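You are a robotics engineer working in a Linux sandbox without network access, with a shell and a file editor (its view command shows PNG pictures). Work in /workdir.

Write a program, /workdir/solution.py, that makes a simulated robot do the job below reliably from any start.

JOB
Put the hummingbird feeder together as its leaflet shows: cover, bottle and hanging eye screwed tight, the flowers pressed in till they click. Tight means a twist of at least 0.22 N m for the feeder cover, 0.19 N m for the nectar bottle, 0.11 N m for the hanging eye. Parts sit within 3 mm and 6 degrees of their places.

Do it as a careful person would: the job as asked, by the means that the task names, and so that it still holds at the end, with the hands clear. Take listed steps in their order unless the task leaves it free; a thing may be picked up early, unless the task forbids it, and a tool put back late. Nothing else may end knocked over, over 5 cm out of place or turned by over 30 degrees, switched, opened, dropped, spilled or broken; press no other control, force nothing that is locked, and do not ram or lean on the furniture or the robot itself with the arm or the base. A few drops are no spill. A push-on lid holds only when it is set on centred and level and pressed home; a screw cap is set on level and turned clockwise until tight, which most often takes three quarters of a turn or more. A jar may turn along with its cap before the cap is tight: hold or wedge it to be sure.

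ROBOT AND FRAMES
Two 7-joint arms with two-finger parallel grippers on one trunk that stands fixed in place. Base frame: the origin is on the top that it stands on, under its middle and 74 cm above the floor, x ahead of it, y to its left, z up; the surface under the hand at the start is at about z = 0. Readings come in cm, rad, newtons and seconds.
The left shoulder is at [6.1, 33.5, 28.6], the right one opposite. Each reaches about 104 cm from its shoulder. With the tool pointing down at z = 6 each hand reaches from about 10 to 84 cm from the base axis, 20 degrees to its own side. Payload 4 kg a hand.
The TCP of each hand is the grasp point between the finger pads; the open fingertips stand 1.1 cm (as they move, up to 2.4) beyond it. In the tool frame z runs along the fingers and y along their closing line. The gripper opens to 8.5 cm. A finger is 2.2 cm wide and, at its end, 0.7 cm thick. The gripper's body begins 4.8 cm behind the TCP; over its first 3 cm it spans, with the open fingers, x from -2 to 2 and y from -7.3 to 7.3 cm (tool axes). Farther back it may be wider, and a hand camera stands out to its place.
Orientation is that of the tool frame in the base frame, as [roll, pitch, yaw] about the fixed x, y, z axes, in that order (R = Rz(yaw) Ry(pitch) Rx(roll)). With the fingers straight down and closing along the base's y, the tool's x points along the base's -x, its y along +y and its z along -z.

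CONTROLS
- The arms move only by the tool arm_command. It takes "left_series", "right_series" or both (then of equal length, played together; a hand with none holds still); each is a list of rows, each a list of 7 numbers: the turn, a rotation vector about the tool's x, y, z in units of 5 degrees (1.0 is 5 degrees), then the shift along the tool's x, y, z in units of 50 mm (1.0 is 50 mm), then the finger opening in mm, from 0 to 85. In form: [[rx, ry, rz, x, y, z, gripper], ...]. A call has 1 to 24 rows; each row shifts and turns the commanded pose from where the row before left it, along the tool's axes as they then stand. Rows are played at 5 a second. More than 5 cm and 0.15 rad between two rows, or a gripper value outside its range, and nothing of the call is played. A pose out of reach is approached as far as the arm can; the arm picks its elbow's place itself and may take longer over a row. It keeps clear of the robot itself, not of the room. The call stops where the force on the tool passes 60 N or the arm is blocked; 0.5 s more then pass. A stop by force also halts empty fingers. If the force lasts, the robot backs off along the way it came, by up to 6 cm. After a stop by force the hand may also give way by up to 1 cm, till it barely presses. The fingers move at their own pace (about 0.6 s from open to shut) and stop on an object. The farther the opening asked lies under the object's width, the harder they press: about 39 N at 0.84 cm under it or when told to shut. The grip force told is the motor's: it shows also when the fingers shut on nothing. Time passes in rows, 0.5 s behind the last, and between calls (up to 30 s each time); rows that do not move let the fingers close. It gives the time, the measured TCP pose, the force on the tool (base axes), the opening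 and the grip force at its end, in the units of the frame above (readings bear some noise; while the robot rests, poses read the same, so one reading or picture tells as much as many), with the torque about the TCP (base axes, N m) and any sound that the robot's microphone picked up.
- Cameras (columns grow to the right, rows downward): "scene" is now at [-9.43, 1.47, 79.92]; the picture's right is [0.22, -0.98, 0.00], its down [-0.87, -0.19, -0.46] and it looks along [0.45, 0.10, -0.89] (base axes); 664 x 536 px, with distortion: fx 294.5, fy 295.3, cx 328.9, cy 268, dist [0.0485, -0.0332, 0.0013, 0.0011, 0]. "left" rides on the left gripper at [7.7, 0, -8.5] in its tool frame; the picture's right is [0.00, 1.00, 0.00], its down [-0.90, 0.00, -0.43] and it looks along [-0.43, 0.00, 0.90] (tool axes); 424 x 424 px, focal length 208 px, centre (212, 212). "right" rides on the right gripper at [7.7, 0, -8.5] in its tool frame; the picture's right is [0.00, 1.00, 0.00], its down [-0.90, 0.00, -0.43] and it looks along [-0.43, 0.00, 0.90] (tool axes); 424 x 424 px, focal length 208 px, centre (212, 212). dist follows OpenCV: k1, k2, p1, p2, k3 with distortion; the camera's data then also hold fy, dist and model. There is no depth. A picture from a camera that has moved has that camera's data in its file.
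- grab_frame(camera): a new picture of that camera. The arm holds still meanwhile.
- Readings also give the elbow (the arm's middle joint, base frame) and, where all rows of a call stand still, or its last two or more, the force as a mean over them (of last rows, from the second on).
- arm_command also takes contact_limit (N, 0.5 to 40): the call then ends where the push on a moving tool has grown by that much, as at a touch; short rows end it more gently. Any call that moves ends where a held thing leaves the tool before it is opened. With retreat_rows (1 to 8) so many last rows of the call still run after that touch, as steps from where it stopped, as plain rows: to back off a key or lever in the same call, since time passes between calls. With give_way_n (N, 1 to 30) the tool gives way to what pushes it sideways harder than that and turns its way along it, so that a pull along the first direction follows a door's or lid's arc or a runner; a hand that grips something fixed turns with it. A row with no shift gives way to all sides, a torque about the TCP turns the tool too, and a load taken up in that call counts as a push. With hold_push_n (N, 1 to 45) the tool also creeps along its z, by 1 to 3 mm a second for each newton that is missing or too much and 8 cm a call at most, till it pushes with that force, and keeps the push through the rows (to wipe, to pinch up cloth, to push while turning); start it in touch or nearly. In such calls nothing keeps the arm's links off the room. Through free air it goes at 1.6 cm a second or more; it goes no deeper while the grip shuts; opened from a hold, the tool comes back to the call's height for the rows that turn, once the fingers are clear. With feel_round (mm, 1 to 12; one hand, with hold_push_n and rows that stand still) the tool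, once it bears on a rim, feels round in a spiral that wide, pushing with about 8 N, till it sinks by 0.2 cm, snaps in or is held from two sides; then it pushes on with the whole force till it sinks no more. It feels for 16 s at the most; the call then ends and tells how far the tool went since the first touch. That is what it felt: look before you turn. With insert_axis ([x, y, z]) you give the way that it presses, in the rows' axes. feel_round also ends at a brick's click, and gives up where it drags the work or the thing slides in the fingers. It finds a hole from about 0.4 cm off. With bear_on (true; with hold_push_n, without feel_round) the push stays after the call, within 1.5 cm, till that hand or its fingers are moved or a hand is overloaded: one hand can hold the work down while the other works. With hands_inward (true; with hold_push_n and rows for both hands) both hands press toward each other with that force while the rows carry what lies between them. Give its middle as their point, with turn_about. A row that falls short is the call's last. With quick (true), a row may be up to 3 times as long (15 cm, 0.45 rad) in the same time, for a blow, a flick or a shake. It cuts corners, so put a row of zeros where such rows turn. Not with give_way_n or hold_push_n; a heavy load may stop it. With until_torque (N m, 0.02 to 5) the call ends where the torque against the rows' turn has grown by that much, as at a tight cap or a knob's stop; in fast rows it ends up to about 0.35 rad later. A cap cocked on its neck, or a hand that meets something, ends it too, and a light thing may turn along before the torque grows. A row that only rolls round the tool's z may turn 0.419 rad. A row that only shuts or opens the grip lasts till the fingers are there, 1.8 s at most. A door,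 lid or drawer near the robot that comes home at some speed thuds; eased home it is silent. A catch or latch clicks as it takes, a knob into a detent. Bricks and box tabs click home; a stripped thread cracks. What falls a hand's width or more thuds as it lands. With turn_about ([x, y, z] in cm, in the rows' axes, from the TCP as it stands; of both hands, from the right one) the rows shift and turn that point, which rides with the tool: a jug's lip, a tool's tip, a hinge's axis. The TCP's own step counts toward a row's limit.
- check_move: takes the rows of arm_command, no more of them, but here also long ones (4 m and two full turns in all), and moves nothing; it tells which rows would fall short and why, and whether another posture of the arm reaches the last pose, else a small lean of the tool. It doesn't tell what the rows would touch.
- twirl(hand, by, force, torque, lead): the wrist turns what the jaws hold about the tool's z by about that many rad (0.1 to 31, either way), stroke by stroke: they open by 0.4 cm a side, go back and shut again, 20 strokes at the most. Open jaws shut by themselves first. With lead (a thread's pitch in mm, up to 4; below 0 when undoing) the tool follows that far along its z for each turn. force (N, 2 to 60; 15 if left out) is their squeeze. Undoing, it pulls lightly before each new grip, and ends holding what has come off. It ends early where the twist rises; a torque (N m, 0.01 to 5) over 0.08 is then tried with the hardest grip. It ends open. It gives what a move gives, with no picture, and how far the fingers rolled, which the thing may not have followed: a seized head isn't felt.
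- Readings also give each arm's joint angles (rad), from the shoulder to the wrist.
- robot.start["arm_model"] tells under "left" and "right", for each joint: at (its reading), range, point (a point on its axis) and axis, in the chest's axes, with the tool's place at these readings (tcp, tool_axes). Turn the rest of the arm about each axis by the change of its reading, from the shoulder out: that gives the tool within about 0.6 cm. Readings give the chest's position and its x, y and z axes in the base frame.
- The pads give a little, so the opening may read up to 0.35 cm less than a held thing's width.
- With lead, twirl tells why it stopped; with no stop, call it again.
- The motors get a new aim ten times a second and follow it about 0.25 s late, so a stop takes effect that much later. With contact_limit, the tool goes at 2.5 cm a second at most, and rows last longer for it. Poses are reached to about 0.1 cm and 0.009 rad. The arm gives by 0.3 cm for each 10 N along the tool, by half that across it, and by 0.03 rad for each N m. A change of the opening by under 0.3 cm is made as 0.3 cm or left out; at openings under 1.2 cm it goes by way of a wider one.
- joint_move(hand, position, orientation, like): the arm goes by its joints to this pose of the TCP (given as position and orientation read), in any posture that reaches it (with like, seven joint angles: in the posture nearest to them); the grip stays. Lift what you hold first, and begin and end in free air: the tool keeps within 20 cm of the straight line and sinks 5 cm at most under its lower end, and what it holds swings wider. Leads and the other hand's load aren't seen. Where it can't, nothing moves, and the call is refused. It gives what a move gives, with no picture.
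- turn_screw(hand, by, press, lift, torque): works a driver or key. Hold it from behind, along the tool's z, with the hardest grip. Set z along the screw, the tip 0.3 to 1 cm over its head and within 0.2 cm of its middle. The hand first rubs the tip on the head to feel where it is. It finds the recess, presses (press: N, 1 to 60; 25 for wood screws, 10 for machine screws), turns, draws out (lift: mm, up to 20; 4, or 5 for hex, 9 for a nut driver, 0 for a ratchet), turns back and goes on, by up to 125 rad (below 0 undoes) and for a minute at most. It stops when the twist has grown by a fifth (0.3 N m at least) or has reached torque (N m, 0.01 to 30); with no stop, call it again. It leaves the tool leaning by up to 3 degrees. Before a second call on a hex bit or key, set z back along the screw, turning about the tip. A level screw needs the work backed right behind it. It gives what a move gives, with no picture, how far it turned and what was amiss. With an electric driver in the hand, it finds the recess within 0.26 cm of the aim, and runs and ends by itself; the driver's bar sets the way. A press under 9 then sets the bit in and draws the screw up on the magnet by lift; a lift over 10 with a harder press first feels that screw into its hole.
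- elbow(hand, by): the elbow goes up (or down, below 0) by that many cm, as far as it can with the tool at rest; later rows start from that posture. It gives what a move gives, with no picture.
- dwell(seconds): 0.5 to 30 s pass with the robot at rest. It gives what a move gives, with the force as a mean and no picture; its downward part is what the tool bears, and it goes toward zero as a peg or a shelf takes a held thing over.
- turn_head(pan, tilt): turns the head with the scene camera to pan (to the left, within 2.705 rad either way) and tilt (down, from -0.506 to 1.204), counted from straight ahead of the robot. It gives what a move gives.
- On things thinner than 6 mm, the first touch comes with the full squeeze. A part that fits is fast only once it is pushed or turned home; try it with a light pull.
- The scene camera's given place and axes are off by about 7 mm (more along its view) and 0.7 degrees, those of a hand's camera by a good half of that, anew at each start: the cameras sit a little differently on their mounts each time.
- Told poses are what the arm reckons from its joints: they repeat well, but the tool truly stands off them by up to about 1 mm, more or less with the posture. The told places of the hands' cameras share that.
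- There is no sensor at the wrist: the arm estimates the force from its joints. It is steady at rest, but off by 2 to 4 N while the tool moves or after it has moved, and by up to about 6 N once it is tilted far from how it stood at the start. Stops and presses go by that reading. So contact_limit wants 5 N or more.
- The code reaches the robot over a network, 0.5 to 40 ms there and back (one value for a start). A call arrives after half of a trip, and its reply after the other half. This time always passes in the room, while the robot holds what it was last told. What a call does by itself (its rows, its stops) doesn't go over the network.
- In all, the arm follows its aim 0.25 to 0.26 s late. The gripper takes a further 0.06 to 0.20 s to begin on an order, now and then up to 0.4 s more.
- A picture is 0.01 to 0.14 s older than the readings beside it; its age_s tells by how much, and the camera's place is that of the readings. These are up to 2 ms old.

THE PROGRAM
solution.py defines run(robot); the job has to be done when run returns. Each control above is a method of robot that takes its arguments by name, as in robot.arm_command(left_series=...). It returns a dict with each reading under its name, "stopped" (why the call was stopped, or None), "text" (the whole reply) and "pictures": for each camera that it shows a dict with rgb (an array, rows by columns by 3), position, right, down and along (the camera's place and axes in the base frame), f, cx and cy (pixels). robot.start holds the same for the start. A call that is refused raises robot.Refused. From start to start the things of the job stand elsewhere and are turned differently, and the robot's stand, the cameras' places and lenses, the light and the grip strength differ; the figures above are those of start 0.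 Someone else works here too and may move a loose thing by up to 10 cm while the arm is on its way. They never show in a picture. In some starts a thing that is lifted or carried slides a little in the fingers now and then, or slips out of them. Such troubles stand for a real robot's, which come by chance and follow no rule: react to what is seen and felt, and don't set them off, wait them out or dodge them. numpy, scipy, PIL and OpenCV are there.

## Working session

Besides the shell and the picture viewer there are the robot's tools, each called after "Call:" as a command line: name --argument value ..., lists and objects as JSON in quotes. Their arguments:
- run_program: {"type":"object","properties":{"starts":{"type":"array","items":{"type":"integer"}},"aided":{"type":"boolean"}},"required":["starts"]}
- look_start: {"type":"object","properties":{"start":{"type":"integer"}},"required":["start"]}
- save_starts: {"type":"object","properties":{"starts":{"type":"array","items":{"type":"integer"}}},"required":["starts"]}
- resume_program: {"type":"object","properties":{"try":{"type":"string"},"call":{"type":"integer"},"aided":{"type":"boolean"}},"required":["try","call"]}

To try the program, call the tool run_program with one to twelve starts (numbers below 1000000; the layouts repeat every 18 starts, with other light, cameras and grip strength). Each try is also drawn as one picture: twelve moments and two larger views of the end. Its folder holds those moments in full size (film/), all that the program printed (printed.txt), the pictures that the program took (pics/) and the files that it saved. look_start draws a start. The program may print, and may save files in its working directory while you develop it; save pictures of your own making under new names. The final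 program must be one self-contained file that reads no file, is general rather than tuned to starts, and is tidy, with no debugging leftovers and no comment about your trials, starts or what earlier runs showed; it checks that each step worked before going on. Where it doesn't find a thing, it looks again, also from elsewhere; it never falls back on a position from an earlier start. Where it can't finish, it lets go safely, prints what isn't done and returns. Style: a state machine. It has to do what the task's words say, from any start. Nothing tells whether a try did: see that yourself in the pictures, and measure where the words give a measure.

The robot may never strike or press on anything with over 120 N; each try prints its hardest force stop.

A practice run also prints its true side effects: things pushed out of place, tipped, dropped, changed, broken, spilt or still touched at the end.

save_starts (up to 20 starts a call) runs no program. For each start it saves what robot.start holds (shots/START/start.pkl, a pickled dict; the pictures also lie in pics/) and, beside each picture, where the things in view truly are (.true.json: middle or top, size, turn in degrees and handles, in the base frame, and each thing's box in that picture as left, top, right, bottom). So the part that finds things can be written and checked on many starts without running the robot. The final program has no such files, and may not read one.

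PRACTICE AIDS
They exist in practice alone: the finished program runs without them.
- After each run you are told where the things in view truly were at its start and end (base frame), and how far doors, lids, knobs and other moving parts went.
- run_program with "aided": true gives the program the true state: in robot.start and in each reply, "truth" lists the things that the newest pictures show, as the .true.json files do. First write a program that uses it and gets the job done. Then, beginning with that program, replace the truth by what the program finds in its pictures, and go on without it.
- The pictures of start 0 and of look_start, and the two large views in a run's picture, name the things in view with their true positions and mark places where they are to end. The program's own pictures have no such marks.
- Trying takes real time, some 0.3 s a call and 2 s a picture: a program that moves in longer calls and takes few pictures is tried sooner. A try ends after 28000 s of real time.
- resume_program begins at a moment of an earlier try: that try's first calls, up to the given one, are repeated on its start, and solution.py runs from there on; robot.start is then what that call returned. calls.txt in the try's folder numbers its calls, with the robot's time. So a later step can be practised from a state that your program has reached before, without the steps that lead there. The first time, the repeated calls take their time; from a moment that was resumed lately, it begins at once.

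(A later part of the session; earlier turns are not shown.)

```bash
cd /workdir && ls && wc -l src/* && cat build.py
```

```text
bf.py
bh.py
bm.py
bmf.sh
build.py
dbg.py
dev.py
e.py
ed.py
kin0.py
last.sh
lg.sh
lib0.py
lib1.py
m2.py
mk.sh
mkx.py
mont.py
nw.py
pics
runs
shots
solution.py
src
start0
t1.py
t10.py
t11.py
t12.py
t13.py
t14.py
t2.py
t3.py
t4.py
t5.py
t6.py
t7.py
t8.py
t9.py
tmp
tools.py
tr.sh
u1.py
u10.py
u11.py
u12.py
u13.py
u14.py
u15.py
u16.py
u2.py
u20.py
u21.py
u22.py
u23.py
u24.py
u25.py
u26.py
u27.py
u28.py
u29.py
u3.py
u30.py
u31.py
u32.py
u33.py
u34.py
u35.py
u36.py
u37.py
u38.py
u39.py
u4.py
u40.py
u41.py
u5.py
u6.py
u7.py
u8.py
u9.py
vis0.py
vt.py
vu.py
   113 src/a_head.py
   411 src/b_motion.py
   277 src/c_vision.py
   306 src/d_finding.py
   261 src/e_scene.py
   470 src/f_hands.py
   253 src/g_job.py
  2091 total
import sys,glob,pickle,base64
# build.py final | dev [most] [run/stateNNNN]
src=''.join(open(f).read() for f in sorted(glob.glob('src/?_*.py')))
if sys.argv[1]=='dev':
    src+=open('dev.py').read()+'MOST=%s\n'%(sys.argv[2] if len(sys.argv)>2 else 7)
    if len(sys.argv)>3:
        d=pickle.load(open(f'runs/{sys.argv[3]}.pkl','rb')); st=pickle.load(open('shots/%d/start.pkl'%(int(sys.argv[3].split('/')[0].split('start')[1])%18),'rb'))
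        d['start']={k:st[k] for k in ('arm_model','chest position','chest axes')}
        d['survey']=len(sys.argv)>4
        src+='import base64\nRESUME=pickle.loads(base64.b64decode(%r))\n'%base64.b64encode(pickle.dumps(d))
    else: src+='RESUME=None\n'
open('solution.py','w').write(src)
```

```bash
cd /workdir && cat src/a_head.py src/b_motion.py
```

```text
"""Puts a hummingbird feeder together: ring, cover, five flowers, bottle, ant moat, hanging eye.

Lengths are in cm, angles in rad, forces in N; places are in the robot's base frame.
"""
from collections import Counter
from contextlib import contextmanager, suppress
from copy import copy
from dataclasses import dataclass, replace
from enum import Enum
from itertools import cycle, pairwise, product

import cv2
import numpy as np
from scipy.linalg import block_diag
from scipy.spatial.transform import Rotation

UP = np.array([0.0, 0.0, 1.0])
TURN = 2 * np.pi
TURN_PER_ROW = 0.13
TABLE_TOP = 0.0
BOARD_TOP = 0.9
BOARD_HALF = np.array([17.0, 35.0])


class Setback(Exception):
    """A step did not work out; the state machine looks again and repeats it."""


class NoWay(Setback):
    """The arm finds no free way to a pose."""


class Refusal(Setback):
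    """The robot has refused a call."""


# ---------------------------------------------------------------- geometry

def vec(*values):
    return np.array(values, float)


def unit(v):
    return v / np.linalg.norm(v, axis=-1, keepdims=True)


def rot(rotvec):
    return Rotation.from_rotvec(rotvec).as_matrix()


def rotvec(matrix):
    return Rotation.from_matrix(matrix).as_rotvec()


def heading(angle):
    return np.stack([np.cos(angle), np.sin(angle), np.zeros_like(angle)], -1)


def bearing(v):
    return np.arctan2(v[..., 1], v[..., 0])


def wrap(angle, period=TURN):
    return (angle + period / 2) % period - period / 2


def flat_distance(a, b):
    return np.linalg.norm(a[..., :2] - b[..., :2], axis=-1)


def tool_axes(azimuth, tilt=0.0):
    """Tool pointing down with its camera toward `azimuth`, then tilted so that the camera rises."""
    return rot(UP * azimuth) @ np.diag([1.0, -1.0, -1.0]) @ rot([0.0, tilt, 0.0])


@dataclass
class Pose:
    """A place and the axes of a frame; a part's z is its axis, from its foot to its top."""
    p: np.ndarray
    R: np.ndarray

    def __matmul__(self, other):
        return Pose(self.p + self.R @ other.p, self.R @ other.R)

    def inverse(self):
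        return Pose(-self.R.T @ self.p, self.R.T)

    def place(self, points):
        return np.asarray(points) @ self.R.T + self.p

    def moved(self, shift):
        return Pose(self.p + shift, self.R)

    def turned(self, turn):
        return Pose(self.p, rot(turn) @ self.R)

    @property
    def axis(self):
        return self.R[:, 2]

    @property
    def lean(self):
        return np.arccos(np.clip(self.R[2, 2], -1, 1))


def line(start, goal, step=4.0):
    """Poses that lead straight from `start` (left out) to `goal`."""
    turn = rotvec(goal.R @ start.R.T)
    count = int(np.ceil(max(np.linalg.norm(goal.p - start.p) / step, np.linalg.norm(turn) / TURN_PER_ROW, 1)))
    return [Pose(start.p + (goal.p - start.p) * s, rot(turn * s) @ start.R)
            for s in np.arange(1, count + 1) / count]


# ---------------------------------------------------------------- the robot's body and the room

NO_LOAD = np.empty((0, 4))
BASE_BERTH = 11.4
WIDE_BERTH, NARROW_BERTH = 1.5, 0.5
RISES = 0, 3, 7, 12, 18, 26


def finger_tip(gap):
    """How far the fingertips stand beyond the TCP at this opening."""
    return np.sqrt(5.715 ** 2 - (gap / 2 - 0.55) ** 2) - 3.255


def finger_spheres(gap):
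    """Rows of x, y, z, radius in the tool frame that fill the two pads."""
    tip, y = finger_tip(gap), gap / 2
    one = [(x, y + dy, tip, 0.0) for x in (-1.1, 0.0, 1.1) for dy in (0.0, 0.7)]
    one += [(x, y + 0.62, tip - back, 0.62) for x in (-0.5, 0.5) for back in (1.0, 2.0, 3.2)]
    return np.vstack([one, np.array(one) * [1, -1, 1, 1]])


def hand_spheres(gap):
    """The same for the knuckles, the gripper's body, the cameras and the wrist."""
    side = [(0, gap / 2 + 1.9, finger_tip(gap) - 4.8, 1.3), (0, gap / 4 + 3.3, -6.5, 1.5),
            (0, 2, -6.8, 2), (0, 1.5, -9, 2.5), (-5.2, 1.5, -9.3, 0.9), (-5.2, 1.5, -11, 0.9),
            (8.9, 0.6, -9.3, 0.9), (7, 0.6, -9.2, 0.9), (8.9, 0.6, -11, 0.9), (6.5, 3.3, -15.3, 1.7)]
    middle = [(0, 0, -12, 3.8), (5, 0, -13, 2.5), (0, 0, -17, 4.2), (0, 0, -22, 4.4), (0, 0, -27, 4.8)]
    return np.vstack([side, np.array(side) * [1, -1, 1, 1], middle])


class Chain:
    """Kinematics of one arm; every method takes a batch of postures or poses."""

    def __init__(self, model, origin, axes):
        chest = np.array(axes, float).T
        self.home = np.array(model['at'])
        self.low, self.high = np.array(model['range']).T
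        self.points = np.array(model['point']) @ chest.T + origin
        self.axes = unit(np.array(model['axis']) @ chest.T)
        self.skew = np.array([np.cross(np.eye(3), axis) for axis in self.axes])
        self.tool = Pose(chest @ model['tcp'] + origin, chest @ np.array(model['tool_axes']).T)

    def forward(self, q):
        """TCP places, tool axes, and a point on and the direction of every joint's axis."""
        q = np.atleast_2d(q)
        R, shift = np.tile(np.eye(3), (len(q), 1, 1)), np.zeros((len(q), 3))
        points, axes = np.empty((2, len(q), 7, 3))
        for j, skew in enumerate(self.skew):
            points[:, j], axes[:, j] = R @ self.points[j] + shift, R @ self.axes[j]
            angle = (q[:, j] - self.home[j])[:, None, None]
            R = R @ (np.eye(3) + np.sin(angle) * skew + (1 - np.cos(angle)) * (skew @ skew))
            shift = points[:, j] - R @ self.points[j]
        return R @ self.tool.p + shift, R @ self.tool.R, points, axes

    def step(self, q, p, R, drift=0.0, damping=1e-5):
        """Least change of the joints toward the poses (as the arm itself does it), and the miss before it."""
        tcp, tool, points, axes = self.forward(q)
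        miss = np.hstack([(p - tcp) / 100, rotvec(R @ tool.transpose(0, 2, 1))])
        Jt = np.concatenate([np.cross(axes, tcp[:, None] - points) / 100, axes], 2)
        J = Jt.transpose(0, 2, 1)
        drift = np.broadcast_to(drift, q.shape)[..., None]
        change = (Jt @ np.linalg.solve(J @ Jt + damping * np.eye(6), miss[..., None] - J @ drift) + drift)[..., 0]
        return change / np.maximum(1, np.abs(change).max(1, keepdims=True) / 0.4), np.linalg.norm(miss, axis=1)

    def solve(self, p, R):
        """Postures with the elbow high and the joints off their ends; NaN where a pose is out of reach."""
        q = np.tile(vec(0, 0.6, 0, 1.7, 0, 0.9, 0), (len(p), 1))
        q[:, 0] = bearing(p - 31 * R[:, :, 2] - self.points[0]) * np.sign(self.axes[0, 2])
        for k in range(50):
            drift = np.maximum(self.low + 0.5 - q, 0) - np.maximum(q - self.high + 0.5, 0)
            drift[:, 2] -= 0.3 * q[:, 2]
            change, miss = self.step(q, p, R, drift * (k < 42), 1e-3)
            q = wrap(q + change)
            q[:, 1::2] = np.clip(q[:, 1::2], self.low[1::2], self.high[1::2])
        return np.where(miss[:, None] < 2e-3, q, np.nan)

    def follow(self, q, path):
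        """The postures that the arm takes when it runs through `path` from the posture q."""
        q, postures = np.atleast_2d(q), np.full((len(path), 7), np.nan)
        for k, pose in enumerate(path):
            for _ in range(3):
                change, miss = self.step(q, pose.p[None], pose.R[None])
                q = q + change
            if not miss[0] < 2e-3 or (q < self.low - 0.02).any() or (q > self.high + 0.02).any():
                break
            postures[k] = q[0]
        return postures

    def slack(self, q):
        """Least way that a joint has left to its end, or to a stretched elbow or wrist."""
        ends = np.minimum(q - self.low, self.high - q).min(-1)
        return np.nan_to_num(np.minimum(ends, np.abs(q[..., [3, 5]]).min(-1) - 0.25), nan=-1.0)

    def link_spheres(self, q):
        """Spheres along the upper arm and the forearm, in the base frame."""
        _, _, points, _ = self.forward(q)
        shoulder, elbow, wrist = points[:, 1:2], points[:, 3:4], points[:, 5:6]
        share = np.linspace(0.25, 1, 5)[None, :, None]
        centres = np.hstack([shoulder + (elbow - shoulder) * share, elbow + (wrist - elbow) * share])
        return np.concatenate([centres, np.full(centres.shape[:2] + (1,), 5.3)], 2)


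def spheres_at(spheres, p, R):
    """Tool-frame spheres carried to a batch of poses."""
    centres = spheres[:, :3] @ R.transpose(0, 2, 1) + p[:, None]
    return np.concatenate([centres, np.broadcast_to(spheres[:, 3:], centres.shape[:2] + (1,))], 2)


def block(centre, top, half=(0.0, 0.0), radius=0.0):
    """An obstacle that stands on the table: a box with rounded corners, or a cylinder."""
    return (centre[0], centre[1], half[0], half[1], radius, top)


def clearance(spheres, blocks):
    """Least gap between each set of spheres and the blocks or the table."""
    blocks = np.array(blocks)
    centre, radius = spheres[..., None, :3], spheres[..., None, 3]
    outside = np.abs(centre[..., :2] - blocks[:, :2]) - blocks[:, 2:4]
    beside = np.linalg.norm(np.maximum(outside, 0), axis=-1) + np.minimum(outside.max(-1), 0) - blocks[:, 4]
    above = centre[..., 2] - blocks[:, 5]
    inside = np.minimum(np.maximum(2 * beside, above), 0)
    gap = np.hypot(np.maximum(beside, 0), np.maximum(above, 0)) + inside - radius
    return np.minimum(gap.min(-1), spheres[..., 2] - spheres[..., 3] - TABLE_TOP).min(-1)


def is_direct(places):
    """Whether a way keeps as near to the straight line and as high as a move by the joints has to."""
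    straight = np.linspace(places[0], places[-1], len(places))
    astray = np.linalg.norm(places[:, None] - straight, axis=-1).min(1)
    return astray.max() < 17 and places[:, 2].min() > straight[:, 2].min() - 4


class Link:
    """The connection to the robot; keeps the newest readings and counts the clicks that are heard."""

    def __init__(self, robot):
        self.robot, self.last, self.clicks = robot, robot.start, 0

    def call(self, control, **arguments):
        try:
            reply = getattr(self.robot, control)(**arguments)
        except self.robot.Refused as refusal:
            raise Refusal(f'{control} was refused: {refusal}')
        if 'left_position' in reply:
            self.last = reply
        self.clicks += any(row.startswith('heard') and 'snap' in row for row in reply['text'].splitlines())
        return reply


class Arm:
    """One arm with its gripper and camera. All moves start from the measured pose."""

    def __init__(self, link, side, obstacles):
        start, outward = link.last, 1 if side == 'left' else -1
        self.link, self.side, self.obstacles = link, side, obstacles
        self.chain = Chain(start['arm_model'][side], start['chest position'], start['chest axes'])
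        self.parking = Pose(vec(23, 58 * outward, 32), tool_axes(np.pi + 0.3 * outward))
        self.parked_posture = self.chain.solve(self.parking.p[None], self.parking.R[None])[0]
        self.camera = Camera()
        self.other = None
        self.opening = 8.5
        self.load, self.load_width = NO_LOAD, 0.0

    def reading(self, name):
        return np.array(self.link.last[f'{self.side}_{name}'], float)

    @property
    def pose(self):
        return Pose(self.reading('position'), Rotation.from_euler('xyz', self.reading('orientation')).as_matrix())

    @property
    def joints(self):
        return self.reading('joint angles')

    @property
    def gap(self):
        return float(self.reading('finger_gap'))

    @property
    def has_lost_grip(self):
        """Whether the fingers have shut farther than their load should let them."""
        return len(self.load) > 0 and self.gap < max(self.load_width - 0.7, 0.2)

    @property
    def is_parked(self):
        return np.linalg.norm(self.pose.p - self.parking.p) < 3

    def look(self):
        picture = self.link.call('grab_frame', camera=self.side)['pictures'][self.side]
        return View(picture, self.camera, self.pose, self.gap)

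    # ---- moves

    def rows(self, path):
        steps = [before.inverse() @ pose for before, pose in zip([self.pose, *path], path)]
        rows = [[*np.degrees(rotvec(step.R)) / 5, *step.p / 5, self.opening * 10] for step in steps]
        return np.round(rows, 5).tolist()

    def can_play(self, path):
        """Asks the robot whether it would get through the poses."""
        rows = self.rows(path[::-int(np.ceil(len(path) / 24))][::-1])
        reply = self.link.call('check_move', **{self.side + '_series': rows})
        return f'{self.side} hand would fall short' not in reply

    def play(self, path, **options):
        """Runs through the poses; returns the reply to the last call."""
        rows = self.rows(path)
        for first in range(0, len(rows), 24):
            reply = self.link.call('arm_command', **{self.side + '_series': rows[first:first + 24]}, **options)
            if reply['stopped'] or 'hand out of reach' in reply['text']:
                break
        if self.has_lost_grip:
            raise Setback('the part slipped out of the fingers')
        return reply

    def run(self, path):
        """A move through free air, which has to arrive."""
        reply = self.play(path)
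        if not reply['stopped'] and 0.6 < np.linalg.norm(self.pose.p - path[-1].p) < 3:
            reply = self.play(line(self.pose, path[-1]))
        if reply['stopped'] or np.linalg.norm(self.pose.p - path[-1].p) > 1.2:
            raise Setback(f'the {self.side} arm did not arrive: {reply["stopped"]}')

    def go(self, goal, step=2.5):
        self.run(line(self.pose, goal, step))

    def shift(self, by, step=2.5):
        self.go(self.pose.moved(by), step)

    def settle(self, goal, tolerance=0.04):
        """Goes to a near goal and works off what friction in the joints leaves of the way."""
        for gain in (1, 1, 0.7, 0.5, 0.5, 0.5):
            here = self.pose
            miss = np.r_[goal.p - here.p, rotvec(goal.R @ here.R.T)]
            if np.linalg.norm(miss * [1, 1, 0.5, 4, 4, 4]) < tolerance:
                break
            self.go(nudged(here, gain * miss), 1.5)
        if np.linalg.norm(goal.p - self.pose.p) > 0.4:
            raise Setback(f'the {self.side} arm is held up')

    def touch(self, goal, force=6.0, step=0.25):
        """Moves slowly toward the goal until the tool meets something; tells whether it did."""
        return bool(self.play(line(self.pose, goal, step), contact_limit=force)['stopped'])

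    def hold_still(self, rows, **options):
        return self.play([self.pose] * rows, **options)

    def ease_off(self):
        """Takes back what the arm has given under a downward push."""
        force = max(self.reading('ft_force')[2] - 1, 0)
        self.play([self.pose.moved(UP * force * (0.015 + 0.013 * self.pose.axis[2] ** 2))])

    def push(self, force, **options):
        """Pushes straight down with this force, then lets up."""
        self.hold_still(10, hold_push_n=force, insert_axis=np.round(-self.pose.R[2], 4).tolist(), **options)
        self.ease_off()

    def set_opening(self, opening):
        self.opening = opening
        self.hold_still(1)

    def roll_path(self, angle):
        here, count = self.pose, int(np.ceil(abs(angle) / 0.3))
        return [here.turned(here.axis * angle * k / count) for k in range(1, count + 1)]

    def roll_to(self, angle, place):
        """Rolls by the angle and ends upright at the place, which it makes for while the joints are in motion."""
        last = 0.5 * np.sign(angle)
        self.run(self.roll_path(angle - last))
        self.go(Pose(place, tool_axes(bearing(self.pose.R[:, 0]) - last)))

    def roll_room(self, angle, blocks):
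        """How much of a roll round the tool's axis the joints and the things about allow."""
        postures = self.chain.follow(self.joints, [self.pose, *self.roll_path(angle)])
        slack, gaps = self.chain.slack(postures), self.gaps(postures, blocks)
        free = (slack > min(0.15, slack[0])) & (gaps > np.minimum(0, gaps[:, :1] - 0.15)).all(0)
        return angle * np.cumprod(free[1:]).mean()

    # ---- planning

    def gaps(self, q, blocks, gap=None, load=None, other_q=None):
        """Per posture, how clear the fingers, the hand and the links are of things, and the arm of the other arm
        and of both bases; the bulky parts are given a wider berth."""
        gap = max(self.gap, self.opening) if gap is None else gap
        load = self.load if load is None else load
        other_q = self.other.joints if other_q is None else other_q
        q = np.nan_to_num(np.atleast_2d(q))
        p, R, _, _ = self.chain.forward(q)
        fingers = spheres_at(np.vstack([finger_spheres(gap), load]), p, R)
        hand, links = spheres_at(hand_spheres(gap), p, R), self.chain.link_spheres(q)
        other_p, other_R, _, _ = self.other.chain.forward(other_q)
        other = np.hstack([spheres_at(hand_spheres(8.5), other_p, other_R), self.other.chain.link_spheres(other_q)])[0]
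        body = np.hstack([hand, links])
        apart = np.linalg.norm(body[:, :, None, :3] - other[:, :3], axis=-1) - body[:, :, None, 3] - other[:, 3]
        blocks = blocks + [block(self.other.chain.points[0], 34, radius=5.5)]
        trunk = [block(self.chain.points[0], 34, radius=5.4), block((0, 0), 80, radius=4)]
        berth = np.min([flat_distance(p - 6 * R[:, :, 2], arm.chain.points[0]) for arm in (self, self.other)], 0)
        return np.array([clearance(fingers, blocks + trunk), clearance(hand, blocks + trunk) - 0.4,
                         clearance(links, blocks) - 2, apart.min((1, 2)) - 2, berth - BASE_BERTH])

    def rate(self, poses, blocks, gap, load=NO_LOAD, margin=0.1):
        """For each pose a cost that is infinite where it can't be taken with this margin, the other arm parked."""
        p, R = np.array([pose.p for pose in poses]), np.array([pose.R for pose in poses])
        cost = np.full(len(poses), np.inf)
        free = clearance(spheres_at(np.vstack([finger_spheres(gap), hand_spheres(gap)]), p, R), blocks) > margin
        if free.any():
            q = self.chain.solve(p[free], R[free])
            slack, room = self.chain.slack(q), self.gaps(q, blocks, gap, load, self.other.parked_posture).min(0)
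            effort = 2 * np.maximum(0.45 - slack, 0) + 0.3 * np.abs(q[:, 2]) + 2 * np.maximum(0.5 - room, 0)
            cost[free] = np.where((slack > 0.1 + margin / 3) & (room > margin), effort, np.inf)
        return cost

    def is_clear(self, postures, berth):
        """Whether a way gives things this berth, except as near as its ends lie."""
        room, (p, _, _, _) = self.gaps(postures, self.obstacles()), self.chain.forward(postures)
        ends = [room[:, [k]] + 0.2 * np.linalg.norm(p - p[k], axis=1) for k in (0, -1)]
        return bool((room >= np.minimum(berth, np.minimum(*ends) - 0.2)).all())

    def passable(self, postures, berth):
        """Whether a way is clear and the joints have slack all along it."""
        slack = self.chain.slack(postures)
        return slack.min() >= min(0.04, slack[0] - 0.01) and self.is_clear(postures, berth)

    def swing(self, start, goal, twist):
        """Poses on an arc round the shoulder, along which the tool twists by about `twist` round the vertical."""
        quaternion = Rotation.from_matrix(goal.R @ start.R.T).as_quat()
        twist += wrap(2 * np.arctan2(quaternion[2], quaternion[3]) - twist)
        rest = rotvec(rot(-UP * twist) @ goal.R @ start.R.T)
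        base = self.chain.points[0] * [1, 1, 0]
        a, b = start.p - base, goal.p - base
        sweep, radii = wrap(bearing(b) - bearing(a)), (np.hypot(*a[:2]), np.hypot(*b[:2]))
        length = np.linalg.norm([sweep * max(radii), radii[1] - radii[0], b[2] - a[2]])
        count = int(np.ceil(max(length / 3.5, np.hypot(twist, np.linalg.norm(rest) * 1.2) / 0.135, 1)))
        return [Pose(base + heading(bearing(a) + sweep * s) * np.interp(s, (0, 1), radii) + UP * (a + (b - a) * s),
                     rot(UP * twist * s) @ rot(rest * s) @ start.R) for s in np.arange(1, count + 1) / count]

    def exits(self, pose, q, level, berth):
        """Free ways from the pose up to a level: straight, or first back along the tool, or away from the shoulder
        or toward it. Gives the poses and the postures of each, beginning with the given ones."""
        outward = heading(bearing(pose.p - self.chain.points[0]))
        aside = [16 * outward + 4 * UP] if flat_distance(pose.p, self.chain.points[0]) < 60 else [3 * UP - 8 * outward]
        for first in [0 * UP, 9 * outward + 2 * UP, -6 * pose.axis] + aside:
            path = [pose] + (line(pose, pose.moved(first), 3.0) if first.any() else [])
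            if level > path[-1].p[2]:
                path += line(path[-1], path[-1].moved(UP * (level - path[-1].p[2])), 3.0)
            postures = np.vstack([q, self.chain.follow(q, path[1:])])
            if self.passable(postures, berth):
                yield path, postures

    def travel(self, goal, then=(), rises=(-np.inf, *RISES), berth=WIDE_BERTH):
        """Goes to the goal over a low free way, and arrives in a posture from which it can go on through `then`."""
        posture = self.chain.solve(goal.p[None], goal.R[None])[0]
        if np.isnan(posture).any():
            raise NoWay(f'the {self.side} arm does not reach there')
        start, onward, by_joints = self.pose, [pose for pair in zip([goal, *then], then) for pose in line(*pair)], []
        for level in max(start.p[2], goal.p[2]) + np.array(rises):
            for (up, rising), (down, sinking) in product(self.exits(start, self.joints, level, berth),
                                                         self.exits(goal, posture, level, berth)):
                between = np.linspace(rising[-1], sinking[-1], 30)
                _, tools, _, _ = self.chain.forward(between)
                twist = rotvec(tools[1:] @ tools[:-1].transpose(0, 2, 1))[:, 2].sum()
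                path = self.swing(up[-1], down[-1], twist) + down[-2::-1]
                postures = np.vstack([rising, self.chain.follow(rising[-1], path)])
                if (self.passable(postures, berth) and self.can_go_on(postures[-1], posture, onward)
                        and self.can_play(up[1:] + path)):
                    return self.run(up[1:] + path)
                by_joints.append((up, down, between, np.vstack([rising, between, sinking[::-1]])))
        for up, down, between, postures in by_joints:
            if self.is_clear(postures, berth) and self.can_play(up):
                self.run(up)
                if self.move_joints(between):
                    return self.run(down[::-1])
                return self.travel(goal, then, rises[3:], berth)
        if berth > NARROW_BERTH:
            return self.travel(goal, then, rises, NARROW_BERTH)
        raise NoWay(f'no free way for the {self.side} arm')

    def move_joints(self, postures):
        """Goes through the postures by the joints, in legs that are about straight; tells whether the robot did."""
        places, tools, _, _ = self.chain.forward(postures)
        if len(postures) > 4 and not is_direct(places):
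            half = len(postures) // 2
            return self.move_joints(postures[:half + 1]) and self.move_joints(postures[half:])
        try:
            self.link.call('joint_move', hand=self.side, position=places[-1].tolist(), like=postures[-1].tolist(),
                           orientation=Rotation.from_matrix(tools[-1]).as_euler('xyz').tolist())
        except Refusal:
            return False
        if np.linalg.norm(self.pose.p - places[-1]) > 1.2:
            raise Setback(f'the {self.side} arm did not arrive')
        return True

    def can_go_on(self, q, best, onward):
        """Whether the posture q serves about as well as the best one for the poses that follow."""
        postures = np.vstack([q, self.chain.follow(q, onward)])
        return (np.abs(q - best).max() < 0.9 and self.chain.slack(q) > min(0.25, self.chain.slack(best) - 0.05)
                and self.chain.slack(postures).min() > 0.06
                and clearance(self.chain.link_spheres(postures), self.obstacles()).min() > 1)

    def straighten(self):
        """Brings the elbow, which wanders as the tool rolls, back to its best place if the way is clear."""
        best = self.chain.solve(self.pose.p[None], self.pose.R[None])[0]
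        between = np.linspace(self.joints, best, 10)
        if 0.3 < np.abs(best - self.joints).max() < 1.5 and self.is_clear(between, WIDE_BERTH):
            self.move_joints(between)

    def park(self):
        if not self.is_parked:
            self.travel(self.parking)
```

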